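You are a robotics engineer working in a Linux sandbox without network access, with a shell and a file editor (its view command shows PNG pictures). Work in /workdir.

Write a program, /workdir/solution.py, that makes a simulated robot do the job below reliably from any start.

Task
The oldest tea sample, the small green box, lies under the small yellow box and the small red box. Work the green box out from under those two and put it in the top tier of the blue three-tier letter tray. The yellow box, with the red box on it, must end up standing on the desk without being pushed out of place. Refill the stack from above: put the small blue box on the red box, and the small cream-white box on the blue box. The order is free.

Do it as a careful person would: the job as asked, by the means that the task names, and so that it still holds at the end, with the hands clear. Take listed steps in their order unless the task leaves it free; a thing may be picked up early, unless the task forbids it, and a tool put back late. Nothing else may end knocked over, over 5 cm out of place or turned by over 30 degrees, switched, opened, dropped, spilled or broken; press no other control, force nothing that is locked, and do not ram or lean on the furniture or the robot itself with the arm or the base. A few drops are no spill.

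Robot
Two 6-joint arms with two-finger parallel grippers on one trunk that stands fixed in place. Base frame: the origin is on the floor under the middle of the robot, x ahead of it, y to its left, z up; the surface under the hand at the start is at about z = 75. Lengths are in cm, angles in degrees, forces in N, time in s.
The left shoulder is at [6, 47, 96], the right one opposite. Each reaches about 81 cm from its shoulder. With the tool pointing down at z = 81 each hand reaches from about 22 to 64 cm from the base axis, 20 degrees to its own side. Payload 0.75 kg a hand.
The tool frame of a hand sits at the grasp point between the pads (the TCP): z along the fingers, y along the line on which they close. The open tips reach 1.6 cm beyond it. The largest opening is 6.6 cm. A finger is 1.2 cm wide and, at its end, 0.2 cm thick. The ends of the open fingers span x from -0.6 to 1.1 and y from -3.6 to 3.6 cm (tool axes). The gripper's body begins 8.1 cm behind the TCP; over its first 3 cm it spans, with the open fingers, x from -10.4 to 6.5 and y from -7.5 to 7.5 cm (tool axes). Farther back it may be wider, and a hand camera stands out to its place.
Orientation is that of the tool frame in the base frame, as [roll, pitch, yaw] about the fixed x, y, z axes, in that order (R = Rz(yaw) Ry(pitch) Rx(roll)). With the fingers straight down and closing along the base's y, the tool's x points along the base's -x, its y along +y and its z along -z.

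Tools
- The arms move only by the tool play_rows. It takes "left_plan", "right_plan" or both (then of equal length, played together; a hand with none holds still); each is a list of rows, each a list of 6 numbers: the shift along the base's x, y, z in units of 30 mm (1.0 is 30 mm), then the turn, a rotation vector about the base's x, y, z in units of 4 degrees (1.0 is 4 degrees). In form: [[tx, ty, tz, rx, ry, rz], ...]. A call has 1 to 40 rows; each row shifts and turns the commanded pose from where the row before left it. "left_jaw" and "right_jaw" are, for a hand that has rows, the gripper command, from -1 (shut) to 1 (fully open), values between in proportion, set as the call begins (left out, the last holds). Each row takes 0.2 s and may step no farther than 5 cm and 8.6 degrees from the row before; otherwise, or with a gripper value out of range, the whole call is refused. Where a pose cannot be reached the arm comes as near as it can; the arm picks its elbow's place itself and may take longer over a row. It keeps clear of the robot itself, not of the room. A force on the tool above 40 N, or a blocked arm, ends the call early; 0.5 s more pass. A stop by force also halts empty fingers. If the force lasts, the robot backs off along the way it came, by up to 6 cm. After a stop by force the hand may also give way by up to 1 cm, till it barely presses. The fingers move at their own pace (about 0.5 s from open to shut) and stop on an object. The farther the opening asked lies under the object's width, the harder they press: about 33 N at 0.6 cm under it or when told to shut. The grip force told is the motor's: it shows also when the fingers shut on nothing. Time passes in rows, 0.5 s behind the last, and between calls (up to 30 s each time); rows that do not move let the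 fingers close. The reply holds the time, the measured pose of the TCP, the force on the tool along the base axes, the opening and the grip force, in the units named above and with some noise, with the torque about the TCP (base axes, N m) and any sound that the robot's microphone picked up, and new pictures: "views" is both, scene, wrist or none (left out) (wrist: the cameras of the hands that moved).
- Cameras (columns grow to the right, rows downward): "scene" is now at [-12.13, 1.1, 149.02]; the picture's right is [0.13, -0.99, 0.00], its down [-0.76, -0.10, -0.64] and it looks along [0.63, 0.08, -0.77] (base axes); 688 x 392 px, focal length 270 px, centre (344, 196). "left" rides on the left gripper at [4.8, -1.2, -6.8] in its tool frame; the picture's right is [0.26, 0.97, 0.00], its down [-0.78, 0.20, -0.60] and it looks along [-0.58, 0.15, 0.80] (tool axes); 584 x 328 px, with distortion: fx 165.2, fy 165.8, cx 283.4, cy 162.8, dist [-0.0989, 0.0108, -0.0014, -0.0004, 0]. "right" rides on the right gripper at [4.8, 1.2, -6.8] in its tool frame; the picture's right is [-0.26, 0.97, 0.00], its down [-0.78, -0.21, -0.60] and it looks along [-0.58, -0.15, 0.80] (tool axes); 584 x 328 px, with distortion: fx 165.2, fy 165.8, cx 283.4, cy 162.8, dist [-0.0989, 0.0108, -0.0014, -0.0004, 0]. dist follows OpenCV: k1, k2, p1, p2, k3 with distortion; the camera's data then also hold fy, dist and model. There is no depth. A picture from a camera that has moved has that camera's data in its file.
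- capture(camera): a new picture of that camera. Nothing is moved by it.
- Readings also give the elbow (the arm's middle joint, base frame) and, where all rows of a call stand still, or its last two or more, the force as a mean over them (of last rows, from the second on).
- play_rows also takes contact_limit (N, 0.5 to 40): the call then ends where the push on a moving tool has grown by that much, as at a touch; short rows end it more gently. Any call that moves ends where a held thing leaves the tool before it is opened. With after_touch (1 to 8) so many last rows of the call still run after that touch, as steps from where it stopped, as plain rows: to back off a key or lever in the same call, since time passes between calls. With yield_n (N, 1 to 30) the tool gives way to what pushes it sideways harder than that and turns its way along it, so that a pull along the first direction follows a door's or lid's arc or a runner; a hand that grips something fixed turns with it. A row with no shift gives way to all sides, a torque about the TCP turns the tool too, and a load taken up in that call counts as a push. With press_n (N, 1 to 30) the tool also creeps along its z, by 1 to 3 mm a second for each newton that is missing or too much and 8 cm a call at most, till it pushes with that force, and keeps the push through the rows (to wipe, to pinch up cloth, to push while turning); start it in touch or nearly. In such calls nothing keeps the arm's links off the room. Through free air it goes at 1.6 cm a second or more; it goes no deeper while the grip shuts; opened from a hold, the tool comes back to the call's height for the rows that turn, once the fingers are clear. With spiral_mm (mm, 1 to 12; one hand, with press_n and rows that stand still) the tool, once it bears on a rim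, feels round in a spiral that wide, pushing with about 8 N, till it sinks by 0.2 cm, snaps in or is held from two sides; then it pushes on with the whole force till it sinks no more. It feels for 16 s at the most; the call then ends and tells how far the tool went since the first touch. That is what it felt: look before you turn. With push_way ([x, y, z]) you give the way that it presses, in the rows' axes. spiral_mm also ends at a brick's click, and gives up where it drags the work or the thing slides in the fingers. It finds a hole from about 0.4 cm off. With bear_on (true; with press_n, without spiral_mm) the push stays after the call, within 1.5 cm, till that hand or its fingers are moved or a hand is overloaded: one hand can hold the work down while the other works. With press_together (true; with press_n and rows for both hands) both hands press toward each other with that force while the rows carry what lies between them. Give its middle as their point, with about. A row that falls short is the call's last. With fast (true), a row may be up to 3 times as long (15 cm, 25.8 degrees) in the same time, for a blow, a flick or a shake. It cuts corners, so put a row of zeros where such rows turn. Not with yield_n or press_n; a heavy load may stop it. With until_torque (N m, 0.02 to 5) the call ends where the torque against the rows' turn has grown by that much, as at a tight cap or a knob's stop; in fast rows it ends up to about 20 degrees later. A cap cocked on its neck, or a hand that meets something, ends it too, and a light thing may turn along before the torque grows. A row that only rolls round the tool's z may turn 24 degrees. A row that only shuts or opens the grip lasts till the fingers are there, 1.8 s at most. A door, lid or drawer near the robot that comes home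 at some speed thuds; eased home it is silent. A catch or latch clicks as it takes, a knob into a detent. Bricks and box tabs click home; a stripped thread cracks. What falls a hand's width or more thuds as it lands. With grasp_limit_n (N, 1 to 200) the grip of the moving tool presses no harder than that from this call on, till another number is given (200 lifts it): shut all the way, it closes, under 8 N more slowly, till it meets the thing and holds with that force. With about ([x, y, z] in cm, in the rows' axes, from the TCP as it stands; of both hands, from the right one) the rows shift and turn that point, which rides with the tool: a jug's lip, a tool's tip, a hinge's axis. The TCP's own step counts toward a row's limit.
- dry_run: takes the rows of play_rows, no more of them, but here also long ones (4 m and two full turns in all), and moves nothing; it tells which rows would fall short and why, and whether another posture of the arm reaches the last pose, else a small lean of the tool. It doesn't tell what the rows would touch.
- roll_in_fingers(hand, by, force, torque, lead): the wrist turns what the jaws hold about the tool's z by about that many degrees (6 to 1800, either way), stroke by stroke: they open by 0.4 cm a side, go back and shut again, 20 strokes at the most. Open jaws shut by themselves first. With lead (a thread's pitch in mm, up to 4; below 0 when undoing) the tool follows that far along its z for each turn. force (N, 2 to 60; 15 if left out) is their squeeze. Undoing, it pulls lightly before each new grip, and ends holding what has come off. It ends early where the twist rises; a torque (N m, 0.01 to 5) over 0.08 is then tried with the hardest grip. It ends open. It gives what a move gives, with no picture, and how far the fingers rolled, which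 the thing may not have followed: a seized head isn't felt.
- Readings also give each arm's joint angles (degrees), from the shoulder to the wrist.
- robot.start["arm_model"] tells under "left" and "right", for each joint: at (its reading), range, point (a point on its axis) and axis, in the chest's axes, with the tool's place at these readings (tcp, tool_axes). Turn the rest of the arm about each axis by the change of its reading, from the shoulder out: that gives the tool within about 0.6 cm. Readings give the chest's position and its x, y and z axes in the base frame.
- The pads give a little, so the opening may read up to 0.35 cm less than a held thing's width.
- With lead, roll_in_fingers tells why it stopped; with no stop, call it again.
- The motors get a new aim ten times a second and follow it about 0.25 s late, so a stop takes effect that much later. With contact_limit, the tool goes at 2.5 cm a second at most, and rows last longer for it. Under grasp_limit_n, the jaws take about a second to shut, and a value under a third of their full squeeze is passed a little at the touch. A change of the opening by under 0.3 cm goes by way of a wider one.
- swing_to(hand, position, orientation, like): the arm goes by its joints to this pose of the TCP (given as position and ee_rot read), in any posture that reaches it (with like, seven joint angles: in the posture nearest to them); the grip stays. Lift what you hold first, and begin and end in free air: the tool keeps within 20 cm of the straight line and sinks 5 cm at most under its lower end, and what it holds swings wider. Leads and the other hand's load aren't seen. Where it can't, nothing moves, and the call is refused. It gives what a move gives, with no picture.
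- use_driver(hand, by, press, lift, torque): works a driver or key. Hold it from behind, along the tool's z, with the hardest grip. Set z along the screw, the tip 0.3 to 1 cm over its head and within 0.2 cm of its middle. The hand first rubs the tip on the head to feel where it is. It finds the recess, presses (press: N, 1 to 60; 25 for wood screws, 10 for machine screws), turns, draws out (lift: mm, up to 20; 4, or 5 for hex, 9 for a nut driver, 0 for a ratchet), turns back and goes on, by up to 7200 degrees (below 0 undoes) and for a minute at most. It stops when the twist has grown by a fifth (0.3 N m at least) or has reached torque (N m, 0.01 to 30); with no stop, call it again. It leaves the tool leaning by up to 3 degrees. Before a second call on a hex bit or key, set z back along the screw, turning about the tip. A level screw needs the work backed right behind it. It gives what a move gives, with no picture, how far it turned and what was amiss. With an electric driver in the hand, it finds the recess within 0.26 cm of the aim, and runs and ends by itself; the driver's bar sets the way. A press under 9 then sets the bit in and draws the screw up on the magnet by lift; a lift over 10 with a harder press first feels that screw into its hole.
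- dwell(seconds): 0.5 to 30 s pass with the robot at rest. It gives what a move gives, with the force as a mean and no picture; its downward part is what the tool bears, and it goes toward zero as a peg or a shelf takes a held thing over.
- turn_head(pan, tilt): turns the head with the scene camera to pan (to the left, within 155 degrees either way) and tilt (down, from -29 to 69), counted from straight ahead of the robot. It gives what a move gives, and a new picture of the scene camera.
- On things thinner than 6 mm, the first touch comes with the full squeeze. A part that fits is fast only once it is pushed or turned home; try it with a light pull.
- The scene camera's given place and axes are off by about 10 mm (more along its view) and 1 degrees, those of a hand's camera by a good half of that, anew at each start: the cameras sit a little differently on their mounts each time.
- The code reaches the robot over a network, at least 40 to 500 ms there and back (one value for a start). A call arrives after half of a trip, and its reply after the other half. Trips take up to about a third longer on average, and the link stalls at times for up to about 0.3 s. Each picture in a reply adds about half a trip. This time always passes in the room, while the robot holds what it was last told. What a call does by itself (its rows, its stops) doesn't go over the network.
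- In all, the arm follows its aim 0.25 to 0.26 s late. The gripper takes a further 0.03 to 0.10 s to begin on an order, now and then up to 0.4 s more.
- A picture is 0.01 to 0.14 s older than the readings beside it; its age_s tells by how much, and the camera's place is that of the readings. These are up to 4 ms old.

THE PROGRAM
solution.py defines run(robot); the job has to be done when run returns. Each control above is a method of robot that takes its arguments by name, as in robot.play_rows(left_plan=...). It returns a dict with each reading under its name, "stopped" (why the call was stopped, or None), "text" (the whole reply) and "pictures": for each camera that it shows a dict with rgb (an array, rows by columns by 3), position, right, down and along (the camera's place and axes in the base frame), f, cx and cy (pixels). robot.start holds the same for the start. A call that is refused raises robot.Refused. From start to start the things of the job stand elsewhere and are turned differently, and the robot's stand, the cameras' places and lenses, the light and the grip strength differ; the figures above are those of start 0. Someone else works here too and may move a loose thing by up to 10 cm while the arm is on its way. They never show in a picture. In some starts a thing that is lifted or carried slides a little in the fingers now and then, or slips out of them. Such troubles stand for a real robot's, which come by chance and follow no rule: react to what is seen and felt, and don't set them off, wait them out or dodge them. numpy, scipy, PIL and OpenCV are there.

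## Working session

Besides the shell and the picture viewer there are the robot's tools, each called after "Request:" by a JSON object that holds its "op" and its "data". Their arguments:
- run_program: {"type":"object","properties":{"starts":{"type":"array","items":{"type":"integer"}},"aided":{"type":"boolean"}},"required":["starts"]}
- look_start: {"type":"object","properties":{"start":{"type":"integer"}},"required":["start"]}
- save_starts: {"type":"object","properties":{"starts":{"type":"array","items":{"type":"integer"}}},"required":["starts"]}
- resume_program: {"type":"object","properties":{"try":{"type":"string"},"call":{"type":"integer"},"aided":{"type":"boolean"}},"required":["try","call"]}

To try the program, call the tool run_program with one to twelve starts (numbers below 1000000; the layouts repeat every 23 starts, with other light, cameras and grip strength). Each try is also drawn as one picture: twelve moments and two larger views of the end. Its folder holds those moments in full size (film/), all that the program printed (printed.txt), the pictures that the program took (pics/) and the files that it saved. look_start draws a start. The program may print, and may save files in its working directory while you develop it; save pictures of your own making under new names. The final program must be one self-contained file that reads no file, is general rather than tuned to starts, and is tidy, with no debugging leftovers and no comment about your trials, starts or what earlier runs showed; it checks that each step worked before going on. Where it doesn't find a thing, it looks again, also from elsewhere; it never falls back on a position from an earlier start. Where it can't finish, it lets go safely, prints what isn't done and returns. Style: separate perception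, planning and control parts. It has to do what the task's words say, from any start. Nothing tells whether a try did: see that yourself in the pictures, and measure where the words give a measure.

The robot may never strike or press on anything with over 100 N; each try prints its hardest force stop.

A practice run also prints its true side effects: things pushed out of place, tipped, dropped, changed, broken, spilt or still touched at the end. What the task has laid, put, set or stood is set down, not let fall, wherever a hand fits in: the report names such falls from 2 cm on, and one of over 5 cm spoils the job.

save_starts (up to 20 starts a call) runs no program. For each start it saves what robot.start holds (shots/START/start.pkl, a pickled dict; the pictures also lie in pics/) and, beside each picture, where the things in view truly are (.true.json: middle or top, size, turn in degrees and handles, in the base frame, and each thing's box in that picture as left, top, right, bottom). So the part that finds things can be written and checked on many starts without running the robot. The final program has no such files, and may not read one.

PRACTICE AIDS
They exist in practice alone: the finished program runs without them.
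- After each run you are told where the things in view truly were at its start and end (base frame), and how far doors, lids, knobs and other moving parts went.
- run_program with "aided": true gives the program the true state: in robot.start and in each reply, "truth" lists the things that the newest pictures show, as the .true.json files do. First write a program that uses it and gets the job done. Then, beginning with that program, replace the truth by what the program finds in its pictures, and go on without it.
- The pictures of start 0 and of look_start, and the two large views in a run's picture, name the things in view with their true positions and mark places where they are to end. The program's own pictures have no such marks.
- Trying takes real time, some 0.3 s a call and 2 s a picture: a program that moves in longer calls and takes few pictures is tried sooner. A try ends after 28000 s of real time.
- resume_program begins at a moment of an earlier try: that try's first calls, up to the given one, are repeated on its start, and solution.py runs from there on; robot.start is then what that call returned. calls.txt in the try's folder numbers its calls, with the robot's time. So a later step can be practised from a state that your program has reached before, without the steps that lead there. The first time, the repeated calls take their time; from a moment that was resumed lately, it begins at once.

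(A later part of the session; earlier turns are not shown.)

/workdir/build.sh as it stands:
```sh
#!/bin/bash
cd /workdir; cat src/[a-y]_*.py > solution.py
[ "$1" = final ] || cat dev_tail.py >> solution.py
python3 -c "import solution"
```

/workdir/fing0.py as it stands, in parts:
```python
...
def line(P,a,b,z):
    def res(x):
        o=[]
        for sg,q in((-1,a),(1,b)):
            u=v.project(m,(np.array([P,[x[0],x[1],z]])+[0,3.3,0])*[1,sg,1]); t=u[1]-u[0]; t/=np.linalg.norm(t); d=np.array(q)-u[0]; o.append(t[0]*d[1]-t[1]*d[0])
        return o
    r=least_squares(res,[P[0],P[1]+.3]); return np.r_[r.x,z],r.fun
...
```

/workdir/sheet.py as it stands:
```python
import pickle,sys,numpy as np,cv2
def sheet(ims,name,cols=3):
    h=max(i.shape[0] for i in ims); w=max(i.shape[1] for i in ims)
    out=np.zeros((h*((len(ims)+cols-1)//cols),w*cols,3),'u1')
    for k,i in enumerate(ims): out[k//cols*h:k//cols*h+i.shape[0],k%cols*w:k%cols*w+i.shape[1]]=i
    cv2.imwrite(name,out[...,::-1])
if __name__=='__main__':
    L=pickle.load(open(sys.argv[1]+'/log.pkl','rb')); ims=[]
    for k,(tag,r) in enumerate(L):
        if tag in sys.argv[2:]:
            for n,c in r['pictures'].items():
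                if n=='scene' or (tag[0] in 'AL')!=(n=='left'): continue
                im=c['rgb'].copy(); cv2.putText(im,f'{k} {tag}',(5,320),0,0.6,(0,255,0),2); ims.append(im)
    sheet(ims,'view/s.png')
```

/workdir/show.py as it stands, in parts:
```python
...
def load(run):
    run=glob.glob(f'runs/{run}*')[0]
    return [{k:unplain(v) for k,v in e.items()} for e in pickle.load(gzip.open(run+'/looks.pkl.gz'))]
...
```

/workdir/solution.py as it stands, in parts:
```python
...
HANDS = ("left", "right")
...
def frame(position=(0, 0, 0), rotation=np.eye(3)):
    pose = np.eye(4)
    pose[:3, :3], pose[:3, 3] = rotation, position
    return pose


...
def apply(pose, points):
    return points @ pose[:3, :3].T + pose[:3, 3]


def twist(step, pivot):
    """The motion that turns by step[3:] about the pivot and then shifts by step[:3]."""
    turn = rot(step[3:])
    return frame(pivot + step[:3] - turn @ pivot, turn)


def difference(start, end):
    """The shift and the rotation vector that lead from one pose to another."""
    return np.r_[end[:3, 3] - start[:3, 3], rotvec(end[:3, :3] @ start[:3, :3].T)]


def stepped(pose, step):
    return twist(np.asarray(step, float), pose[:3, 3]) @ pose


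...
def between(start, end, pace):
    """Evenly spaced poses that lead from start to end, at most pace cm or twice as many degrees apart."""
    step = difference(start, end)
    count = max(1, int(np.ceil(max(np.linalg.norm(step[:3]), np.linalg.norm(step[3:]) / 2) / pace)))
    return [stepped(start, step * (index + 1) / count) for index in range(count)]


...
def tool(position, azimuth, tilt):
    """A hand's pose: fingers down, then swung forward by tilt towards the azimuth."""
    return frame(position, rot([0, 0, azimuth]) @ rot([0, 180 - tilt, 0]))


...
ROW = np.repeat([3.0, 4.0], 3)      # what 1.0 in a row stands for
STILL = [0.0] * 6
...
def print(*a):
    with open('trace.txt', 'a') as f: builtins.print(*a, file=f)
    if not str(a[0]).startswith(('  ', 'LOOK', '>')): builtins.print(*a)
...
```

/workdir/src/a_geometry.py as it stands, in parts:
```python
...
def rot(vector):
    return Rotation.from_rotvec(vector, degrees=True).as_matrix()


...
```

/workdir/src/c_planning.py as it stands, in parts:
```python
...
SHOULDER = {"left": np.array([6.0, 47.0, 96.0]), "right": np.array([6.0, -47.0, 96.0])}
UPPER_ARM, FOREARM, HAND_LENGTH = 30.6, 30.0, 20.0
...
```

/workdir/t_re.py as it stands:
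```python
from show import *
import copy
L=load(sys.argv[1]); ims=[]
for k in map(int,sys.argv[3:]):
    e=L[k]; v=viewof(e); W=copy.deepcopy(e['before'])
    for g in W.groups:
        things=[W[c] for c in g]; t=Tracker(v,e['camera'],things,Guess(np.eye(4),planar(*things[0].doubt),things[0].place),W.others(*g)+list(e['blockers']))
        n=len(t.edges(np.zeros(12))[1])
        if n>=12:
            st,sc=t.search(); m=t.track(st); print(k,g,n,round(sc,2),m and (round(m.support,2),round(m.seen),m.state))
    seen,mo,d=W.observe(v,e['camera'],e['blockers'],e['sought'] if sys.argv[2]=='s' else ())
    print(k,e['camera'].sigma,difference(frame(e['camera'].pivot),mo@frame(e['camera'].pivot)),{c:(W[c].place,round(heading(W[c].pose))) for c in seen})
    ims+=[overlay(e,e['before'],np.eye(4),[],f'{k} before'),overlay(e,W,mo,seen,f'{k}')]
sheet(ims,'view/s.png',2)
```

```bash
cd /workdir; cat lib.py | head -40; cat > fric.py <<'E'
import pickle,sys,numpy as np
from solution import *
np.set_printoptions(precision=2,suppress=True,linewidth=220)
J6=[0,1,3,4,5,6]
class Chain:
    def __init__(s,m):
        s.at=np.array(m['at'])[J6]; s.pt=np.array(m['point'])[J6]+[0,0,96]; s.ax=np.array(m['axis'])[J6]
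        s.ax/=np.linalg.norm(s.ax,axis=1)[:,None]
        s.tcp=frame(np.array(m['tcp'])+[0,0,96],Rotation.from_matrix(np.array(m['tool_axes']).T).as_matrix())
    def fk(s,q):
        M=np.eye(4); P=[];A=[]
        for a,p,d in zip(s.ax,s.pt,q-s.at):
            P.append(apply(M,p)); A.append(M[:3,:3]@a)
            M=M@twist(np.r_[0,0,0,a*d],p)
        T=M@s.tcp; P=np.array(P);A=np.array(A)
        J=np.vstack([np.cross(A,T[:3,3]-P).T*np.pi/180,A.T])
        return T,J
    def ik(s,T,q):
        q=q.copy()
        for _ in range(8):
            P,J=s.fk(q); q+=np.linalg.solve(J,difference(P,T))
        return q
def readpose(r,side): return frame(r[side+'_position'],Rotation.from_euler('xyz',r[side+'_ee_rot'],degrees=True).as_matrix())
def series(run,side):
    C=pickle.load(open(run+'/calls.pkl','rb')); ch=Chain(C[0][2]['arm_model'][side])
    cmd=readpose(C[0][2],side); out=[]
    for i,(n,kw,r) in enumerate(C):
        if i and not(n=='play_rows' and side+'_plan' in kw): continue
        if i:
            for row in kw[side+'_plan']: cmd=stepped(cmd,np.array(row)*ROW)
        q=np.array(r[side+'_joint angles'])[J6]; T=readpose(r,side)
        q=ch.ik(T,q); qc=ch.ik(cmd,q); J=ch.fk(q)[1]
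        w=np.r_[np.array(r[side+'_wrist_force'])*180/np.pi/100,r[side+'_ft_torque']]
        out.append(dict(i=i,q=q,qc=qc,tau=J.T@w,T=T,cmd=cmd,J=J,r=r,kw=kw,qr=np.array(r[side+'_joint angles'])[J6]))
    return out,ch
if __name__=='__main__':
    S,ch=series(sys.argv[1],sys.argv[2])
    for a,b in zip(S,S[1:]): print(b['i'],'dqc',(b['qc']-a['qc']).round(1),'lag',b['qc']-b['q'],'tau',b['tau'])
E
python3 fric.py runs/009_start4 left;python3 fric.py runs/009_start4 right; python3 fric.py runs/009_start2 left
```

```text
import glob,pickle,json
for _f in sorted(glob.glob('/workdir/src/[a-y]_*.py')): exec(compile(open(_f).read(),_f,'exec'))
np.set_printoptions(precision=2,suppress=True,linewidth=200)
from sheet import sheet
def readpose(r,h): return frame(r[h+'_position'],Rotation.from_euler('xyz',r[h+'_ee_rot'],degrees=True).as_matrix())
def draw(rgb,view,items,crop=None,z=2):
    x,y,w,h=crop or (0,0,rgb.shape[1],rgb.shape[0])
    im=cv2.resize(rgb[y:y+h,x:x+w],None,fx=z,fy=z,interpolation=cv2.INTER_CUBIC)
    for uv,col in items:
        for u in uv: cv2.circle(im,tuple(np.round((np.clip(u,-1e4,1e4)-[x,y]+0.5)*z-0.5).astype(int)),1,col,-1)
    return im
1 dqc [-29.4 -33.4  49.1   0.  -16.4 -29.4] lag [ 0.24 -0.79  0.63 -0.45 -0.97  0.24] tau [ 0.42  0.04 -4.16  0.19 -2.31  0.05]
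7 dqc [ 21.4  43.1 -40.1   7.2   2.1  21.5] lag [ 0.18  1.27 -1.47 -0.04  0.43 -0.03] tau [ 0.1  -0.29  0.94 -0.12  1.32 -0.  ]
8 dqc [-0.1  2.2 -2.8  0.8  1.7 -0.2] lag [ 0.09  1.49 -1.93 -0.16  0.83 -0.04] tau [ 1.    2.4   6.45 -0.19  4.36  0.05]
9 dqc [-0. -0.  0. -0. -0. -0.] lag [ 0.1   1.45 -1.85 -0.16  0.78 -0.04] tau [ 0.6   2.22  6.1  -0.32  4.14  0.06]
10 dqc [ 2.6  1.3  5.6 -5.2 -8.5  5.8] lag [ 0.03  1.53 -1.35 -0.25  0.65  0.27] tau [-0.29 -2.72 -2.36  0.06 -0.38 -0.01]
11 dqc [-0.  0.  0.  0. -0. -0.] lag [ 0.03  1.54 -1.43 -0.25  0.71  0.28] tau [-0.84 -3.04 -2.3  -0.15 -0.16 -0.05]
12 dqc [-0.2  0.9  3.7  0.1 -4.8 -1. ] lag [-0.12  1.56 -1.28  0.03  0.66 -0.14] tau [ 0.13 -3.18 -2.6   0.18 -0.35  0.02]
13 dqc [ 0. -0.  0.  0.  0.  0.] lag [-0.07  1.54 -1.31 -0.05  0.65 -0.07] tau [ 0.15 -3.02 -2.52  0.02 -0.43  0.02]
14 dqc [-0.1  1.   1.9 -0.  -2.8 -0.8] lag [-0.08  1.83 -1.77 -0.14  0.86  0.04] tau [ 0.32 -3.46 -2.8   0.12 -0.37  0.04]
15 dqc [-0.   1.5  1.1 -0.  -2.5 -0. ] lag [ 0.    1.89 -2.05 -0.22  1.13  0.25] tau [ 0.69 -2.7  -2.22  0.29 -0.27  0.02]
16 dqc [ 0.1  1.4  1.  -0.  -2.4  0.1] lag [ 0.11  1.84 -2.   -0.3   1.17  0.38] tau [-0.56 -3.04 -2.45 -0.2  -0.31  0.02]
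17 dqc [ 0.1  1.5  1.1 -0.  -2.5 -0. ] lag [ 0.21  1.85 -1.84 -0.34  0.98  0.38] tau [-0.59 -3.27 -2.55 -0.03 -0.31  0.04]
18 dqc [ 0. -0.  0.  0. -0.  0.] lag [ 0.19  1.8  -1.88 -0.29  0.98  0.15] tau [-0.22 -3.09 -2.65  0.03 -0.52 -0.  ]
19 dqc [ 0.  -1.1 -0.6 -0.   1.7  0.1] lag [ 0.19  0.62 -2.38 -0.39  1.66  0.28] tau [-0.26  1.3   1.33 -0.02  0.1  -0.01]
20 dqc [ 0.  -1.1 -0.6 -0.1  0.7  0.1] lag [ 0.16 -0.46 -2.07 -0.36  0.91  0.31] tau [-0.39  3.83  3.26 -0.17  0.63 -0.01]
21 dqc [-0.  -1.1  0.3  0.  -0.8  0. ] lag [ 0.11 -0.8  -1.98 -0.22  1.14  0.32] tau [-0.3  -0.84 -6.62  0.11 -4.7   0.01]
22 dqc [-0.1 -0.4  0.1  0.1  0.2  0. ] lag [ 0.05 -1.03 -1.82 -0.04  1.31  0.32] tau [-0.62  0.62 -4.45 -0.08 -4.07 -0.01]
23 dqc [-2.1  2.6 -5.   0.1  2.6 -1.9] lag [-0.19  1.72 -3.17  0.06  1.79 -0.24] tau [ 0.4   1.99  6.23 -0.08  4.01  0.  ]
24 dqc [-0.2  2.7 -1.3  0.   0.5 -0.5] lag [-0.02  1.87 -3.06 -0.22  1.57  0.01] tau [ 0.47  2.04  5.62 -0.13  3.75 -0.04]
25 dqc [ 0.2  0.1  0.2 -0.3 -0.3  0.2] lag [ 0.15  1.58 -2.72 -0.4   1.26  0.23] tau [-0.09  2.52  6.72 -0.09  4.42  0.03]
2 dqc [-19.6 -20.4  28.    0.1  -8.2 -19.5] lag [-0.05 -0.99  0.71 -0.18 -0.43 -0.25] tau [ 0.01 -0.03 -4.12 -0.06 -2.21  0.02]
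4 dqc [ 21.9  39.6 -39.    3.5   1.8  21.8] lag [ 0.06  0.8  -0.94  0.18  0.41 -0.12] tau [-0.04  1.55  5.34 -0.29  3.41 -0.01]
5 dqc [-0.  0. -0.  0.  0. -0.] lag [ 0.04  0.76 -0.89  0.18  0.39 -0.14] tau [-0.36  1.52  5.03 -0.45  3.22 -0.01]
6 dqc [ 36.1  19.8  -6.2 -56.   -9.2  47.5] lag [-0.12  0.64 -1.53  0.24  0.62  0.01] tau [-3.71  0.02  4.02  0.85  3.92 -0.02]
26 dqc [-5.2  4.4  2.8 -2.2 -8.3  3.8] lag [-0.42  0.88 -1.43  0.18  0.14 -0.24] tau [ 0.76 -2.87 -2.   -0.71 -0.02 -0.  ]
27 dqc [-0.3  0.3 -0.  -0.2 -0.4 -0.2] lag [-0.42  1.17 -1.98  0.29  0.56 -0.49] tau [ 0.7  -2.8  -1.8  -0.61  0.14  0.04]
28 dqc [-0.3  2.1 -0.1 -0.5 -1.1  1.5] lag [-0.39  1.06 -1.87  0.38  0.48 -0.41] tau [-0.36 -2.59 -0.78 -0.43  1.09  0.06]
29 dqc [-0.  0. -0.  0.  0. -0.] lag [-0.36  1.06 -1.91  0.4   0.52 -0.43] tau [-0.01 -2.16 -0.8  -0.38  0.79 -0.01]
30 dqc [ 0.2  1.9  1.3 -2.9 -5.   2.8] lag [-0.19  0.85 -1.53  0.37  0.04 -0.71] tau [-0.26 -3.   -1.7  -0.8   0.46  0.01]
31 dqc [-0.  0. -0.  0.  0. -0.] lag [-0.2   0.82 -1.54  0.38  0.05 -0.74] tau [-0.18 -2.51 -1.42 -0.61  0.4   0.03]
32 dqc [ 0.1  2.4 -0.8 -0.3 -0.9  0.8] lag [-0.16  1.18 -2.42  0.57  0.63 -1.03] tau [-1.21 -1.84  0.38 -0.12  1.77 -0.  ]
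33 dqc [ 0.   0.4 -0.9  0.2  0.6 -0.3] lag [-0.12  1.05 -2.51  0.81  0.91 -0.85] tau [-3.58  0.7   4.33  0.9   3.67 -0.01]
34 dqc [ 0.  -0.1 -0.1  0.2  0.3  0.2] lag [-0.15  0.83 -2.29  0.91  0.58 -0.66] tau [-3.55 -0.14  3.7   0.59  3.56 -0.09]
35 dqc [-0. -0.  0. -0.  0. -0.] lag [-0.18  0.81 -2.29  1.02  0.56 -0.81] tau [-3.12  0.12  3.66  0.67  3.32 -0.08]
1 dqc [-30.4 -42.6  64.3  -0.  -22.5 -30.4] lag [ 0.38 -0.53  1.14 -0.58 -1.2   0.56] tau [ 0.43  0.1  -4.22  0.2  -2.56  0.03]
7 dqc [ 24.5  55.5 -61.3   7.7  11.   26.2] lag [ 0.32  2.52 -3.94  0.1   1.87  0.06] tau [ 0.6   3.39  6.94 -0.31  5.57 -0.04]
8 dqc [ 0.   3.9 -7.2  1.   4.   0. ] lag [ 0.29  2.65 -4.2   0.28  1.94  0.24] tau [ 0.83  3.87  6.74 -0.21  5.67  0.02]
9 dqc [-0. -0.  0. -0.  0. -0.] lag [ 0.27  2.46 -3.86  0.33  1.71  0.22] tau [ 0.4   3.59  6.56 -0.34  5.65  0.  ]
10 dqc [ -0.2  -3.7  13.5   1.9 -11.8   3.3] lag [ 0.04 -0.07 -2.92  0.24  1.35  0.4 ] tau [-1.28 -1.49 -6.85 -0.1  -6.23 -0.04]
11 dqc [-0.2 -1.7 -0.7 -0.   0.4  0.3] lag [-0.16 -0.59 -2.83  0.08  1.3  -0.09] tau [ 0.18  3.96  1.98 -0.3  -0.42 -0.05]
12 dqc [ 0.  0. -0. -0.  0.  0.] lag [-0.17 -0.48 -2.93  0.12  1.42 -0.1 ] tau [ 0.38  3.79  2.04 -0.24 -0.24 -0.03]
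13 dqc [-0.3 -0.3  4.5  0.1 -4.3 -1.1] lag [-0.18 -0.79 -1.41  0.16  0.4  -0.4 ] tau [-0.73 -2.18 -7.04  0.2  -5.84  0.01]
14 dqc [-0.   0.   0.9  0.1 -0.7 -0.2] lag [-0.23 -0.7  -1.74  0.3   0.66 -0.57] tau [-0.78 -2.03 -6.97  0.17 -5.76  0.01]
15 dqc [ 0. -0.  0.  0. -0. -0.] lag [-0.23 -0.68 -1.77  0.3   0.66 -0.57] tau [-0.42 -1.13 -5.7   0.27 -4.98  0.07]
16 dqc [-0.1  0.7  2.1  0.2 -2.6 -0.8] lag [-0.11  0.21 -3.19  0.16  1.86 -0.17] tau [-0.63 -1.77 -6.42  0.11 -5.15 -0.01]
17 dqc [ 0.1  1.7  0.6 -0.1 -1.6 -0.1] lag [ 0.03  1.85 -2.89 -0.09  1.43 -0.09] tau [-0.54 -1.96 -1.68  0.   -0.39  0.01]
18 dqc [ 0.1  0.3 -8.3 -0.3  9.3  1.9] lag [ 0.18  2.25 -4.75 -0.28  2.34  0.36] tau [ 0.67  3.64  5.76 -0.2   3.74 -0.05]
19 dqc [ 0.2  0.3 -1.6 -0.2  0.8  0.4] lag [ 0.27  2.63 -5.05 -0.11  2.43  0.5 ] tau [ 0.34  2.72  5.61 -0.21  4.31 -0.02]
```

```bash
cd /workdir; cat src/[a-y]_*.py > solution.py; cat >> solution.py <<'E'

import pickle
E
sed -n '/^J6/,/^def series/p' fric.py | head -n -1 >> solution.py
cat >> solution.py <<'E'
def run(robot):
    CALLS=[('start',{}, {k:v for k,v in robot.start.items() if k!='pictures'})]
    ch={s:Chain(robot.start['arm_model'][s]) for s in HANDS}
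    cmd={s:readpose(robot.start,s) for s in HANDS}
    rng=np.random.default_rng(1)
    def go(targets,pace=3,**o):
        paths={s:between(cmd[s],targets[s],pace) for s in HANDS}
        n=max(map(len,paths.values())); kw=dict(o)
        for s in HANDS:
            d=difference(cmd[s],targets[s])/n
            kw[s+'_plan']=[(d/ROW).tolist()]*n+[STILL]*2
            cmd[s]=targets[s]
        r=robot.play_rows(**kw); CALLS.append(('play_rows',kw,{k:v for k,v in r.items() if k!='pictures'}))
        if r['stopped']: print(len(CALLS),r['stopped'])
        return r
    for L,R in ((tool((33,12,103),0,-10),tool((32,-16,95),0,0)),(tool((30,25,110),0,0),tool((30,-8,98),0,45)),(tool((33,14,99),0,-10),tool((30,-25,90),30,20))):
        r=go({'left':L,'right':R})
        q0={s:ch[s].ik(cmd[s],np.array(r[s+'_joint angles'])[J6]) for s in HANDS}
        for k in range(70):
            t={}
            for s in HANDS:
                per=np.array([17,23,19,13,15,21]); ph=(k/per)%1
                tri=np.where(ph<.25,4*ph,np.where(ph<.75,2-4*ph,4*ph-4))
                t[s]=ch[s].fk(q0[s]+tri*np.array([2,3,3,3,3,3]))[0]
            go(t,1.0)
    pickle.dump(CALLS,open('calls.pkl','wb'))
E
python3 -c "import solution"
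```

```text
(no output)
```

Request:
{"op": "run_program", "data": {"starts": [4,2]}}

```text
start 4: the program ran to its end; ended at 273 s after 213 calls; force stops 0; side effects: none; picture: runs/010_start4/film.png
truly, at the start (base frame, cm): tea sample box middle [32.0, 5.8, 77.2], turned -90.0 degrees; out-tray stack upper tier top [65.0, 2.5, 97.0], turned -90.0 degrees; tea sample box middle [46.4, -11.2, 77.2], turned 45.0 degrees; tea sample box middle [32.0, 5.8, 86.2], turned -90.0 degrees; tea sample box middle [31.6, -10.1, 77.2], turned -176.0 degrees; tea sample box middle [32.0, 5.8, 81.7], turned -90.0 degrees; tied bundle of flat boxes middle [42.5, 36.0, 82.5], turned -86.0 degrees; red ledger middle [65.0, 3.0, 87.4], turned -90.0 degrees; out-tray stack middle [65.0, 2.5, 88.3], turned -90.0 degrees; flat gift box middle [43.4, 34.6, 77.8], turned -94.0 degrees
truly, at the end (base frame, cm): tea sample box middle [32.0, 5.8, 77.2], turned -90.0 degrees; out-tray stack upper tier top [65.0, 2.5, 97.0], turned -90.0 degrees; tea sample box middle [46.4, -11.2, 77.2], turned 45.0 degrees; tea sample box middle [32.0, 5.8, 86.2], turned -90.0 degrees; tea sample box middle [31.6, -10.1, 77.2], turned -176.0 degrees; tea sample box middle [32.0, 5.8, 81.7], turned -90.0 degrees; tied bundle of flat boxes middle [42.5, 36.0, 82.5], turned -86.0 degrees; flat gift box middle [43.4, 34.6, 77.8], turned -94.0 degrees; flat gift box middle [42.4, 35.3, 76.2], turned -90.0 degrees; flat gift box middle [43.4, 36.1, 77.0], turned -87.0 degrees; flat gift box middle [42.5, 35.6, 75.4], turned -90.0 degrees; red ledger middle [65.0, 3.0, 87.4], turned -90.0 degrees; out-tray stack middle [65.0, 2.5, 88.3], turned -90.0 degrees

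start 2: the program ran to its end; ended at 276 s after 213 calls; force stops 0; side effects: none; picture: runs/010_start2/film.png
truly, at the start (base frame, cm): tea sample box middle [32.0, 0.8, 77.2], turned -90.0 degrees; out-tray stack upper tier top [65.0, -2.5, 97.0], turned -90.0 degrees; tea sample box middle [29.0, -11.6, 77.2], turned 169.0 degrees; tea sample box middle [32.0, 0.8, 86.2], turned -90.0 degrees; tea sample box middle [31.7, -22.3, 77.3], turned -159.0 degrees; tea sample box middle [32.0, 0.8, 81.7], turned -90.0 degrees; tied bundle of flat boxes middle [42.5, 31.0, 82.5], turned -86.0 degrees; red ledger middle [65.0, -2.0, 87.4], turned -90.0 degrees; flat gift box middle [43.4, 29.6, 77.8], turned -94.0 degrees; out-tray stack middle [65.0, -2.5, 88.3], turned -90.0 degrees; flat gift box middle [42.4, 30.3, 76.2], turned -90.0 degrees; flat gift box middle [43.4, 31.1, 77.0], turned -87.0 degrees
truly, at the end (base frame, cm): tea sample box middle [32.0, 0.8, 77.2], turned -90.0 degrees; out-tray stack upper tier top [65.0, -2.5, 97.0], turned -90.0 degrees; tea sample box middle [29.0, -11.6, 77.2], turned 169.0 degrees; tea sample box middle [32.0, 0.8, 86.2], turned -90.0 degrees; tea sample box middle [31.7, -22.3, 77.3], turned -159.0 degrees; tea sample box middle [32.0, 0.8, 81.7], turned -90.0 degrees; tied bundle of flat boxes middle [42.5, 31.0, 82.5], turned -86.0 degrees; flat gift box middle [43.4, 29.6, 77.8], turned -94.0 degrees; flat gift box middle [42.4, 30.3, 76.2], turned -90.0 degrees; flat gift box middle [43.4, 31.1, 77.0], turned -87.0 degrees; flat gift box middle [42.5, 30.6, 75.4], turned -90.0 degrees; red ledger middle [65.0, -2.0, 87.4], turned -90.0 degrees; out-tray stack middle [65.0, -2.5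, 88.3], turned -90.0 degrees
```

```bash
cd /workdir; ./build.sh; cat > fric2.py <<'E'
from fric import *
try:
    import matplotlib; matplotlib.use('Agg'); import matplotlib.pyplot as plt
except Exception as e: plt=None; print('no mpl')
def tau2(e,side):
    F=np.array(e['r'].get(side+'_mean force',e['r'][side+'_wrist_force'])); J=e['J']
    off=-20*e['T'][:3,2]
    Jw=J[:3]+np.cross(J[3:].T*np.pi/180,off).T
    return Jw.T@F*180/np.pi/100
W,H=330,200
img=np.full((H*4,W*5,3),255,np.uint8)
def plot(r,c,x,y,xr,yr,col,line=True):
    p=np.c_[(np.array(x)-xr[0])/(xr[1]-xr[0])*W+c*W,(yr[1]-np.array(y))/(yr[1]-yr[0])*H+r*H].astype(np.int32)
    if line: cv2.polylines(img,[p],False,col,1)
    for u in p: cv2.circle(img,tuple(u),1,col,-1)
    cv2.rectangle(img,(c*W,r*H),(c*W+W,r*H+H),(0,0,0)); cv2.line(img,(c*W,r*H+H//2),(c*W+W,r*H+H//2),(200,200,200))
for r,(run,side) in enumerate(itertools.product(('runs/010_start4','runs/010_start2'),HANDS)):
    S,ch=series(run,side); S=S[1:]
    lag=np.array([e['qc']-e['q'] for e in S]); tau=np.array([tau2(e,side) for e in S]); qc=np.array([e['qc'] for e in S])
    for b,col in enumerate(((255,0,0),(0,160,0),(0,0,255))):
        s=slice(b*71+3,b*71+71)
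        print(run[-6:],side,b,'q',S[b*71]['q'].round(0),'half',(np.percentile(lag[s],88,axis=0)-np.percentile(lag[s],12,axis=0))/2,'mid',(np.percentile(lag[s],88,axis=0)+np.percentile(lag[s],12,axis=0))/2,'K',np.array([np.polyfit(lag[s,j],tau[s,j],1) for j in range(3)]).T.ravel())
        for c,j in enumerate((0,1,2)): plot(r,c,qc[s,j]-qc[s,j].mean(),lag[s,j],(-3.5,3.5),(-3,3),col)
        for c,j in ((3,1),(4,2)): plot(r,c,lag[s,j],tau[s,j],(-3,3),(-6,6),col,False)
cv2.imwrite('view/s.png',img)
E
python3 fric2.py
```

```text
no mpl
start4 left 0 q [49. 22. 68.  8. 98. 50.] half [0.2  1.16 0.59 0.22 0.37 0.21] mid [ 0.19  0.03 -0.63 -0.25  0.2   0.  ] K [-1.75 -2.51 -2.87  0.31  0.9  -1.46]
start4 left 1 q [42. -5. 88.  0. 97. 43.] half [0.2  0.97 0.57 0.24 0.3  0.3 ] mid [ 0.34 -0.    0.41 -0.38 -0.46  0.25] K [-1.46 -2.43 -3.52  0.5   0.69  1.82]
start4 left 2 q [47. 17. 80.  8. 89. 46.] half [0.21 1.21 0.55 0.28 0.34 0.27] mid [ 0.15  0.13 -0.61 -0.25 -0.04 -0.02] K [-1.56 -2.4  -3.13  0.26  1.3  -1.66]
start4 right 0 q [50. 11. 96. -0. 73. 50.] half [0.18 1.04 0.44 0.23 0.28 0.3 ] mid [-0.04  0.15 -0.66  0.04  0.15 -0.08] K [-1.41 -2.47 -3.36 -0.04  1.07 -1.95]
start4 right 1 q [ 76.  12. 100. -50.  64.  97.] half [0.2  1.02 0.45 0.34 0.35 0.29] mid [-0.23 -0.16 -0.71  0.48  0.14 -0.12] K [-1.3  -2.58 -3.52 -0.28  0.35 -2.32]
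start4 right 2 q [ 46.  -8. 135.  -9.  35.  22.] half [0.21 0.91 0.41 0.37 0.38 0.42] mid [ 0.26  0.73 -0.35 -1.2  -0.55  1.34] K [-0.76 -2.24 -4.23  0.19  2.27 -1.35]
start2 left 0 q [49. 22. 67.  8. 98. 50.] half [0.22 1.12 0.58 0.22 0.3  0.26] mid [ 0.29  0.25 -0.79 -0.2   0.29  0.1 ] K [-1.69 -2.55 -2.38  0.5   1.49 -1.6 ]
start2 left 1 q [43. -5. 88.  1. 97. 43.] half [0.21 0.93 0.59 0.25 0.35 0.34] mid [ 0.45  0.07  0.49 -0.42 -0.52  0.45] K [-1.03 -2.34 -3.14  0.49  0.86  2.05]
start2 left 2 q [47. 17. 80.  8. 90. 47.] half [0.22 1.17 0.65 0.28 0.31 0.25] mid [ 0.21  0.38 -0.7  -0.28  0.04  0.02] K [-1.63 -2.46 -2.56  0.34  1.81 -1.59]
start2 right 0 q [50. 11. 97. -0. 72. 50.] half [0.23 1.12 0.58 0.27 0.33 0.34] mid [-0.16  0.01 -0.68  0.25  0.22 -0.23] K [-1.26 -2.39 -2.95 -0.16  0.79 -1.81]
start2 right 1 q [ 76.  13. 100. -50.  64.  98.] half [0.2  1.04 0.46 0.32 0.37 0.38] mid [-0.3  -0.3  -0.76  0.58  0.01 -0.3 ] K [-1.34 -2.58 -3.72 -0.4  -0.03 -2.49]
start2 right 2 q [ 46.  -7. 134.  -9.  35.  23.] half [0.22 0.97 0.5  0.3  0.31 0.41] mid [ 0.04  0.51 -0.42 -0.59 -0.25  0.59] K [-0.97 -2.17 -3.68  0.05  1.75 -1.46]
```

View /workdir/view/s.png

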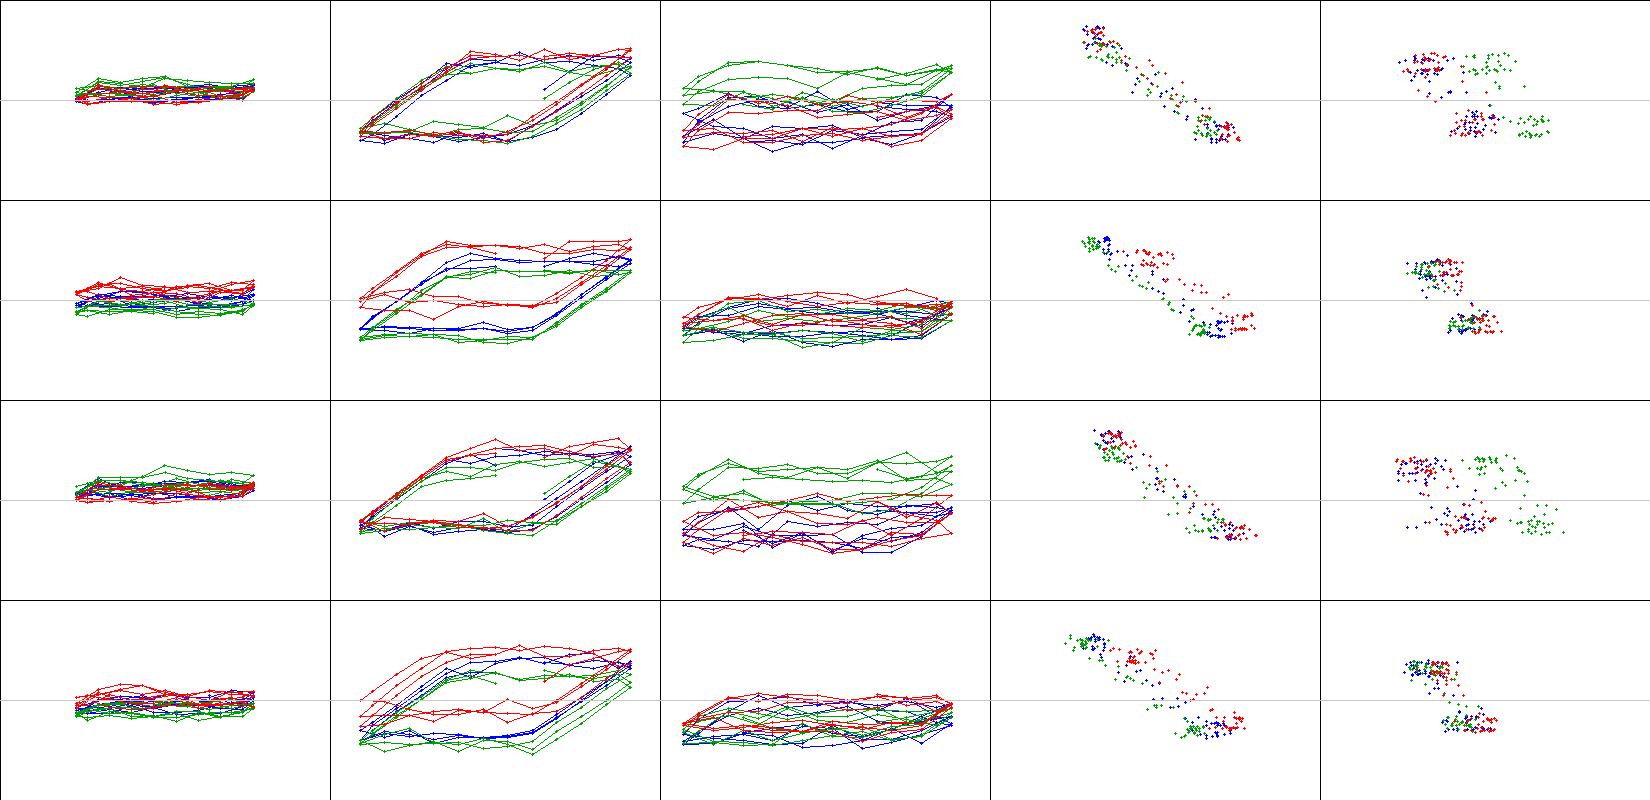

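```bash
cd /workdir; cat > fric3.py <<'E'
from fric import *
import glob
def pivots(side,read):
    wrist=read[:3,3]-20*read[:3,2]; out=wrist-SHOULDER[side]; span=np.linalg.norm(out)
    axis=np.cross([0,0,1],out); axis/=np.linalg.norm(axis)
    inner=np.degrees(np.arccos(np.clip((span**2+UPPER_ARM**2-FOREARM**2)/(2*span*UPPER_ARM),-1,1)))
    elbow=SHOULDER[side]+rot(-inner*axis)@out*UPPER_ARM/span
    a=np.degrees([np.arccos((elbow-SHOULDER[side])[2]/UPPER_ARM),np.arccos((wrist-elbow)[2]/FOREARM)])
    a[0]*=np.sign((elbow-SHOULDER[side])[:2]@out[:2])
    return axis,np.array([SHOULDER[side],elbow]),wrist,np.array([a[0],a[1]-a[0]])
D=[]
for run in ('runs/010_start4','runs/010_start2','runs/009_start4','runs/009_start2'):
  for side in HANDS:
    S,ch=series(run,side)
    for e in S:
        ax,P,w,a=pivots(side,e['T']); F=np.array(e['r'].get(side+'_mean force',e['r'][side+'_wrist_force']))
        e['t']=np.cross(w-P,F)@ax/100; e['a']=a; e['ac']=pivots(side,e['cmd'])[3]; e['arm']=np.linalg.norm((e['T'][:3,3]-P)[:,:2],axis=1); e['warm']=np.linalg.norm((w-P)[:,:2],axis=1); e['el']=np.linalg.norm(P[1]-e['r'][side+'_elbow'])
    for p,e in zip(S,S[1:]):
        D.append(np.r_[e['a']-p['a'],e['ac']-p['ac'],p['t'],e['t'],e['arm'],e['warm'],e['a'],run[5:8]=='010',e['el'],e['qr'][1:3]-p['qr'][1:3]])
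D=np.array(D); print('elbow err',np.percentile(D[:,15],[50,90,100]))
sm=(abs(D[:,2:4])<2).all(1)&(D[:,14]>0)
for j in (0,1):
    dl=(D[:,2+j]-D[:,j])[sm]; dt=(D[:,6+j]-D[:,4+j])[sm]
    k=np.polyfit(dt,dl,1); print(j,'deg/Nm',k,'res',np.std(dl-np.polyval(k,dt)),'of',dl.std())
    dl=(D[:,2+j]-D[:,16+j])[sm];k=np.polyfit(dt,dl,1); print(j,' by joint reading',k,'res',np.std(dl-np.polyval(k,dt)),'of',dl.std())
    for sg in (1,-1):
        m=(D[:,j]*sg>0.45)
        for nm,x in (('arm',D[:,8+j]),('wrist arm',D[:,10+j])):
            k=np.polyfit(x[m],D[m,6+j],1); print('  dir',sg,nm,m.sum(),k.round(3).tolist(),'mean',D[m,6+j].mean().round(2),'res',np.std(D[m,6+j]-np.polyval(k,x[m])).round(2),np.percentile(x[m],[2,98]))
E
python3 fric3.py
```

```text
elbow err [0.06 0.08 0.12]
0 deg/Nm [-0.34  0.  ] res 0.178880720462463 of 0.32559920382862595
0  by joint reading [-0.34  0.  ] res 0.1769073173313942 of 0.32585588837040474
1 deg/Nm [-0.16 -0.  ] res 0.24178173599637134 of 0.2858717154890727
1  by joint reading [-0.16 -0.  ] res 0.2385086004984772 of 0.2833978717287549
```

```bash
cd /workdir; cat trace.txt | tail -12; rm trace.txt
```

```text
0 deg/Nm [-0.34  0.  ] res 0.178880720462463 of 0.32559920382862595
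0  by joint reading [-0.34  0.  ] res 0.1769073173313942 of 0.32585588837040474
  dir 1 arm 167 [-0.035, -0.389] mean -1.81 res 0.37 [31.06 57.35]
  dir 1 wrist arm 167 [-0.03, -0.633] mean -1.81 res 0.36 [24.81 54.2 ]
  dir -1 arm 184 [0.074, 0.347] mean 3.25 res 0.4 [30.51 46.99]
  dir -1 wrist arm 184 [0.063, 0.869] mean 3.25 res 0.34 [24.93 46.89]
1 deg/Nm [-0.16 -0.  ] res 0.24178173599637134 of 0.2858717154890727
1  by joint reading [-0.16 -0.  ] res 0.2385086004984772 of 0.2833978717287549
  dir 1 arm 283 [0.002, -1.508] mean -1.44 res 0.45 [25.7 34.4]
  dir 1 wrist arm 283 [-0.004, -1.318] mean -1.44 res 0.45 [23.65 30.  ]
  dir -1 arm 295 [-0.013, 2.293] mean 1.92 res 0.43 [26.43 34.44]
  dir -1 wrist arm 295 [0.029, 1.092] mean 1.92 res 0.43 [23.42 30.  ]
```

```bash
cd /workdir; python3 t_re.py 009_start4 n 5 6 7
```

```text
5 ['green'] 26 0.59 (np.float64(1.0), 18, array([ 0.43, -1.18, -1.4 , -0.64, -0.03, -0.89, -0.25,  0.69,  0.  ,  0.  ,  0.  ,  0.34]))
5 ['blue'] 62 0.43 (np.float64(1.0), 33, array([-0.09, -0.78, -0.37, -0.01,  0.49, -1.02,  0.07,  0.67,  0.  ,  0.  ,  0.  , -0.11]))
5 ['white'] 75 0.73 (np.float64(0.94), 47, array([-0.2 , -0.77, -0.9 , -0.36,  0.43, -0.73,  0.15,  0.56,  0.  ,  0.  ,  0.  ,  0.22]))
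5 ['tray'] 33 0.27 (np.float64(0.79), 27, array([-0.02, -0.52, -1.06, -0.64,  0.38, -1.3 ,  0.02,  0.5 ,  0.  ,  0.  ,  0.  , -0.12]))
5 ['yellow', 'red'] 62 0.58 (np.float64(0.75), 33, array([ 0.56, -0.81, -0.61, -0.86,  1.95, -1.13, -0.33,  0.47,  0.  ,  0.  ,  0.  ,  0.45]))
5 [0.7 0.7 0.7 3.  3.  3. ] [ 0.16 -0.76 -0.75 -1.46  1.01 -3.41] {'green': (array([31.88,  6.14, 77.25]), 0), 'blue': (array([ 46.57, -11.3 ,  77.25]), 134), 'white': (array([ 31.67, -10.32,  77.25]), 94), 'tray': (array([65.22,  2.48, 75.  ]), 180), 'yellow': (array([34.32,  5.87, 82.97]), 1), 'red': (array([34.35,  5.84, 87.47]), 1)}
6 ['green'] 38 0.66 (np.float64(0.83), 24, array([ 0.3 , -0.08, -0.99,  0.06, -0.4 ,  0.05, -0.39,  0.1 ,  0.  ,  0.  ,  0.  , -0.12]))
6 ['blue'] 31 0.26 (np.float64(1.0), 21, array([-0.01, -0.04,  0.05,  0.08, -0.24, -0.12,  0.02,  0.07,  0.  ,  0.  ,  0.  ,  0.17]))
6 ['white'] 75 0.71 (np.float64(0.88), 44, array([ 0.05, -0.03,  0.02,  0.28,  0.27, -0.08, -0.07,  0.05,  0.  ,  0.  ,  0.  ,  0.23]))
6 ['tray'] 23 0.14 (np.float64(0.93), 14, array([-0.04, -0.05,  0.13,  0.01, -0.25, -0.08,  0.08,  0.1 ,  0.  ,  0.  ,  0.  , -0.07]))
6 ['yellow', 'red'] 67 0.57 (np.float64(0.67), 48, array([ 0.39, -0.13,  1.14, -0.36,  1.17, -0.52, -0.53,  0.17,  0.  ,  0.  ,  0.  ,  0.88]))
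6 [0.31 0.32 0.19 0.71 0.71 0.99] [ 0.07 -0.02  0.04  0.32 -0.24 -0.12] {'green': (array([31.73,  6.19, 77.25]), 0), 'blue': (array([ 46.62, -11.19,  77.25]), 135), 'white': (array([ 31.75, -10.34,  77.25]), 94), 'tray': (array([65.49,  2.34, 75.  ]), 179), 'yellow': (array([34.17,  5.87, 82.97]), 1), 'red': (array([34.19,  5.84, 87.47]), 1)}
7 ['green'] 58 0.68 (np.float64(0.68), 34, array([ 0.05, -0.02, -1.36, -0.09, -0.11, -0.1 , -0.07,  0.02,  0.  ,  0.  ,  0.  ,  0.21]))
7 ['blue'] 21 0.17 (np.float64(0.9), 12, array([-0.04, -0.01, -0.07,  0.08,  0.06, -0.03,  0.09,  0.02,  0.  ,  0.  ,  0.  , -0.04]))
7 ['white'] 64 0.46 (np.float64(0.75), 30, array([-0.04,  0.06,  0.14,  0.13,  0.49,  0.06,  0.07, -0.1 ,  0.  ,  0.  ,  0.  , -0.22]))
7 ['tray'] 41 0.16 (np.float64(0.75), 21, array([ 0.16, -0.14, -0.25, -0.95,  0.42, -0.42, -0.42,  0.37,  0.  ,  0.  ,  0.  ,  0.58]))
7 ['yellow', 'red'] 61 0.55 (np.float64(0.54), 28, array([ 0.11, -0.03,  1.33, -0.15,  1.44, -0.24, -0.18,  0.05,  0.  ,  0.  ,  0.  ,  0.52]))
7 [0.24 0.25 0.16 0.61 0.61 0.77] [ 0.06 -0.01 -0.22 -0.52 -0.08 -0.28] {'green': (array([31.74,  6.16, 77.25]), 0), 'blue': (array([ 46.58, -11.28,  77.25]), 135), 'white': (array([ 31.72, -10.33,  77.25]), 94), 'tray': (array([65.18,  2.62, 75.  ]), -179)}
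```

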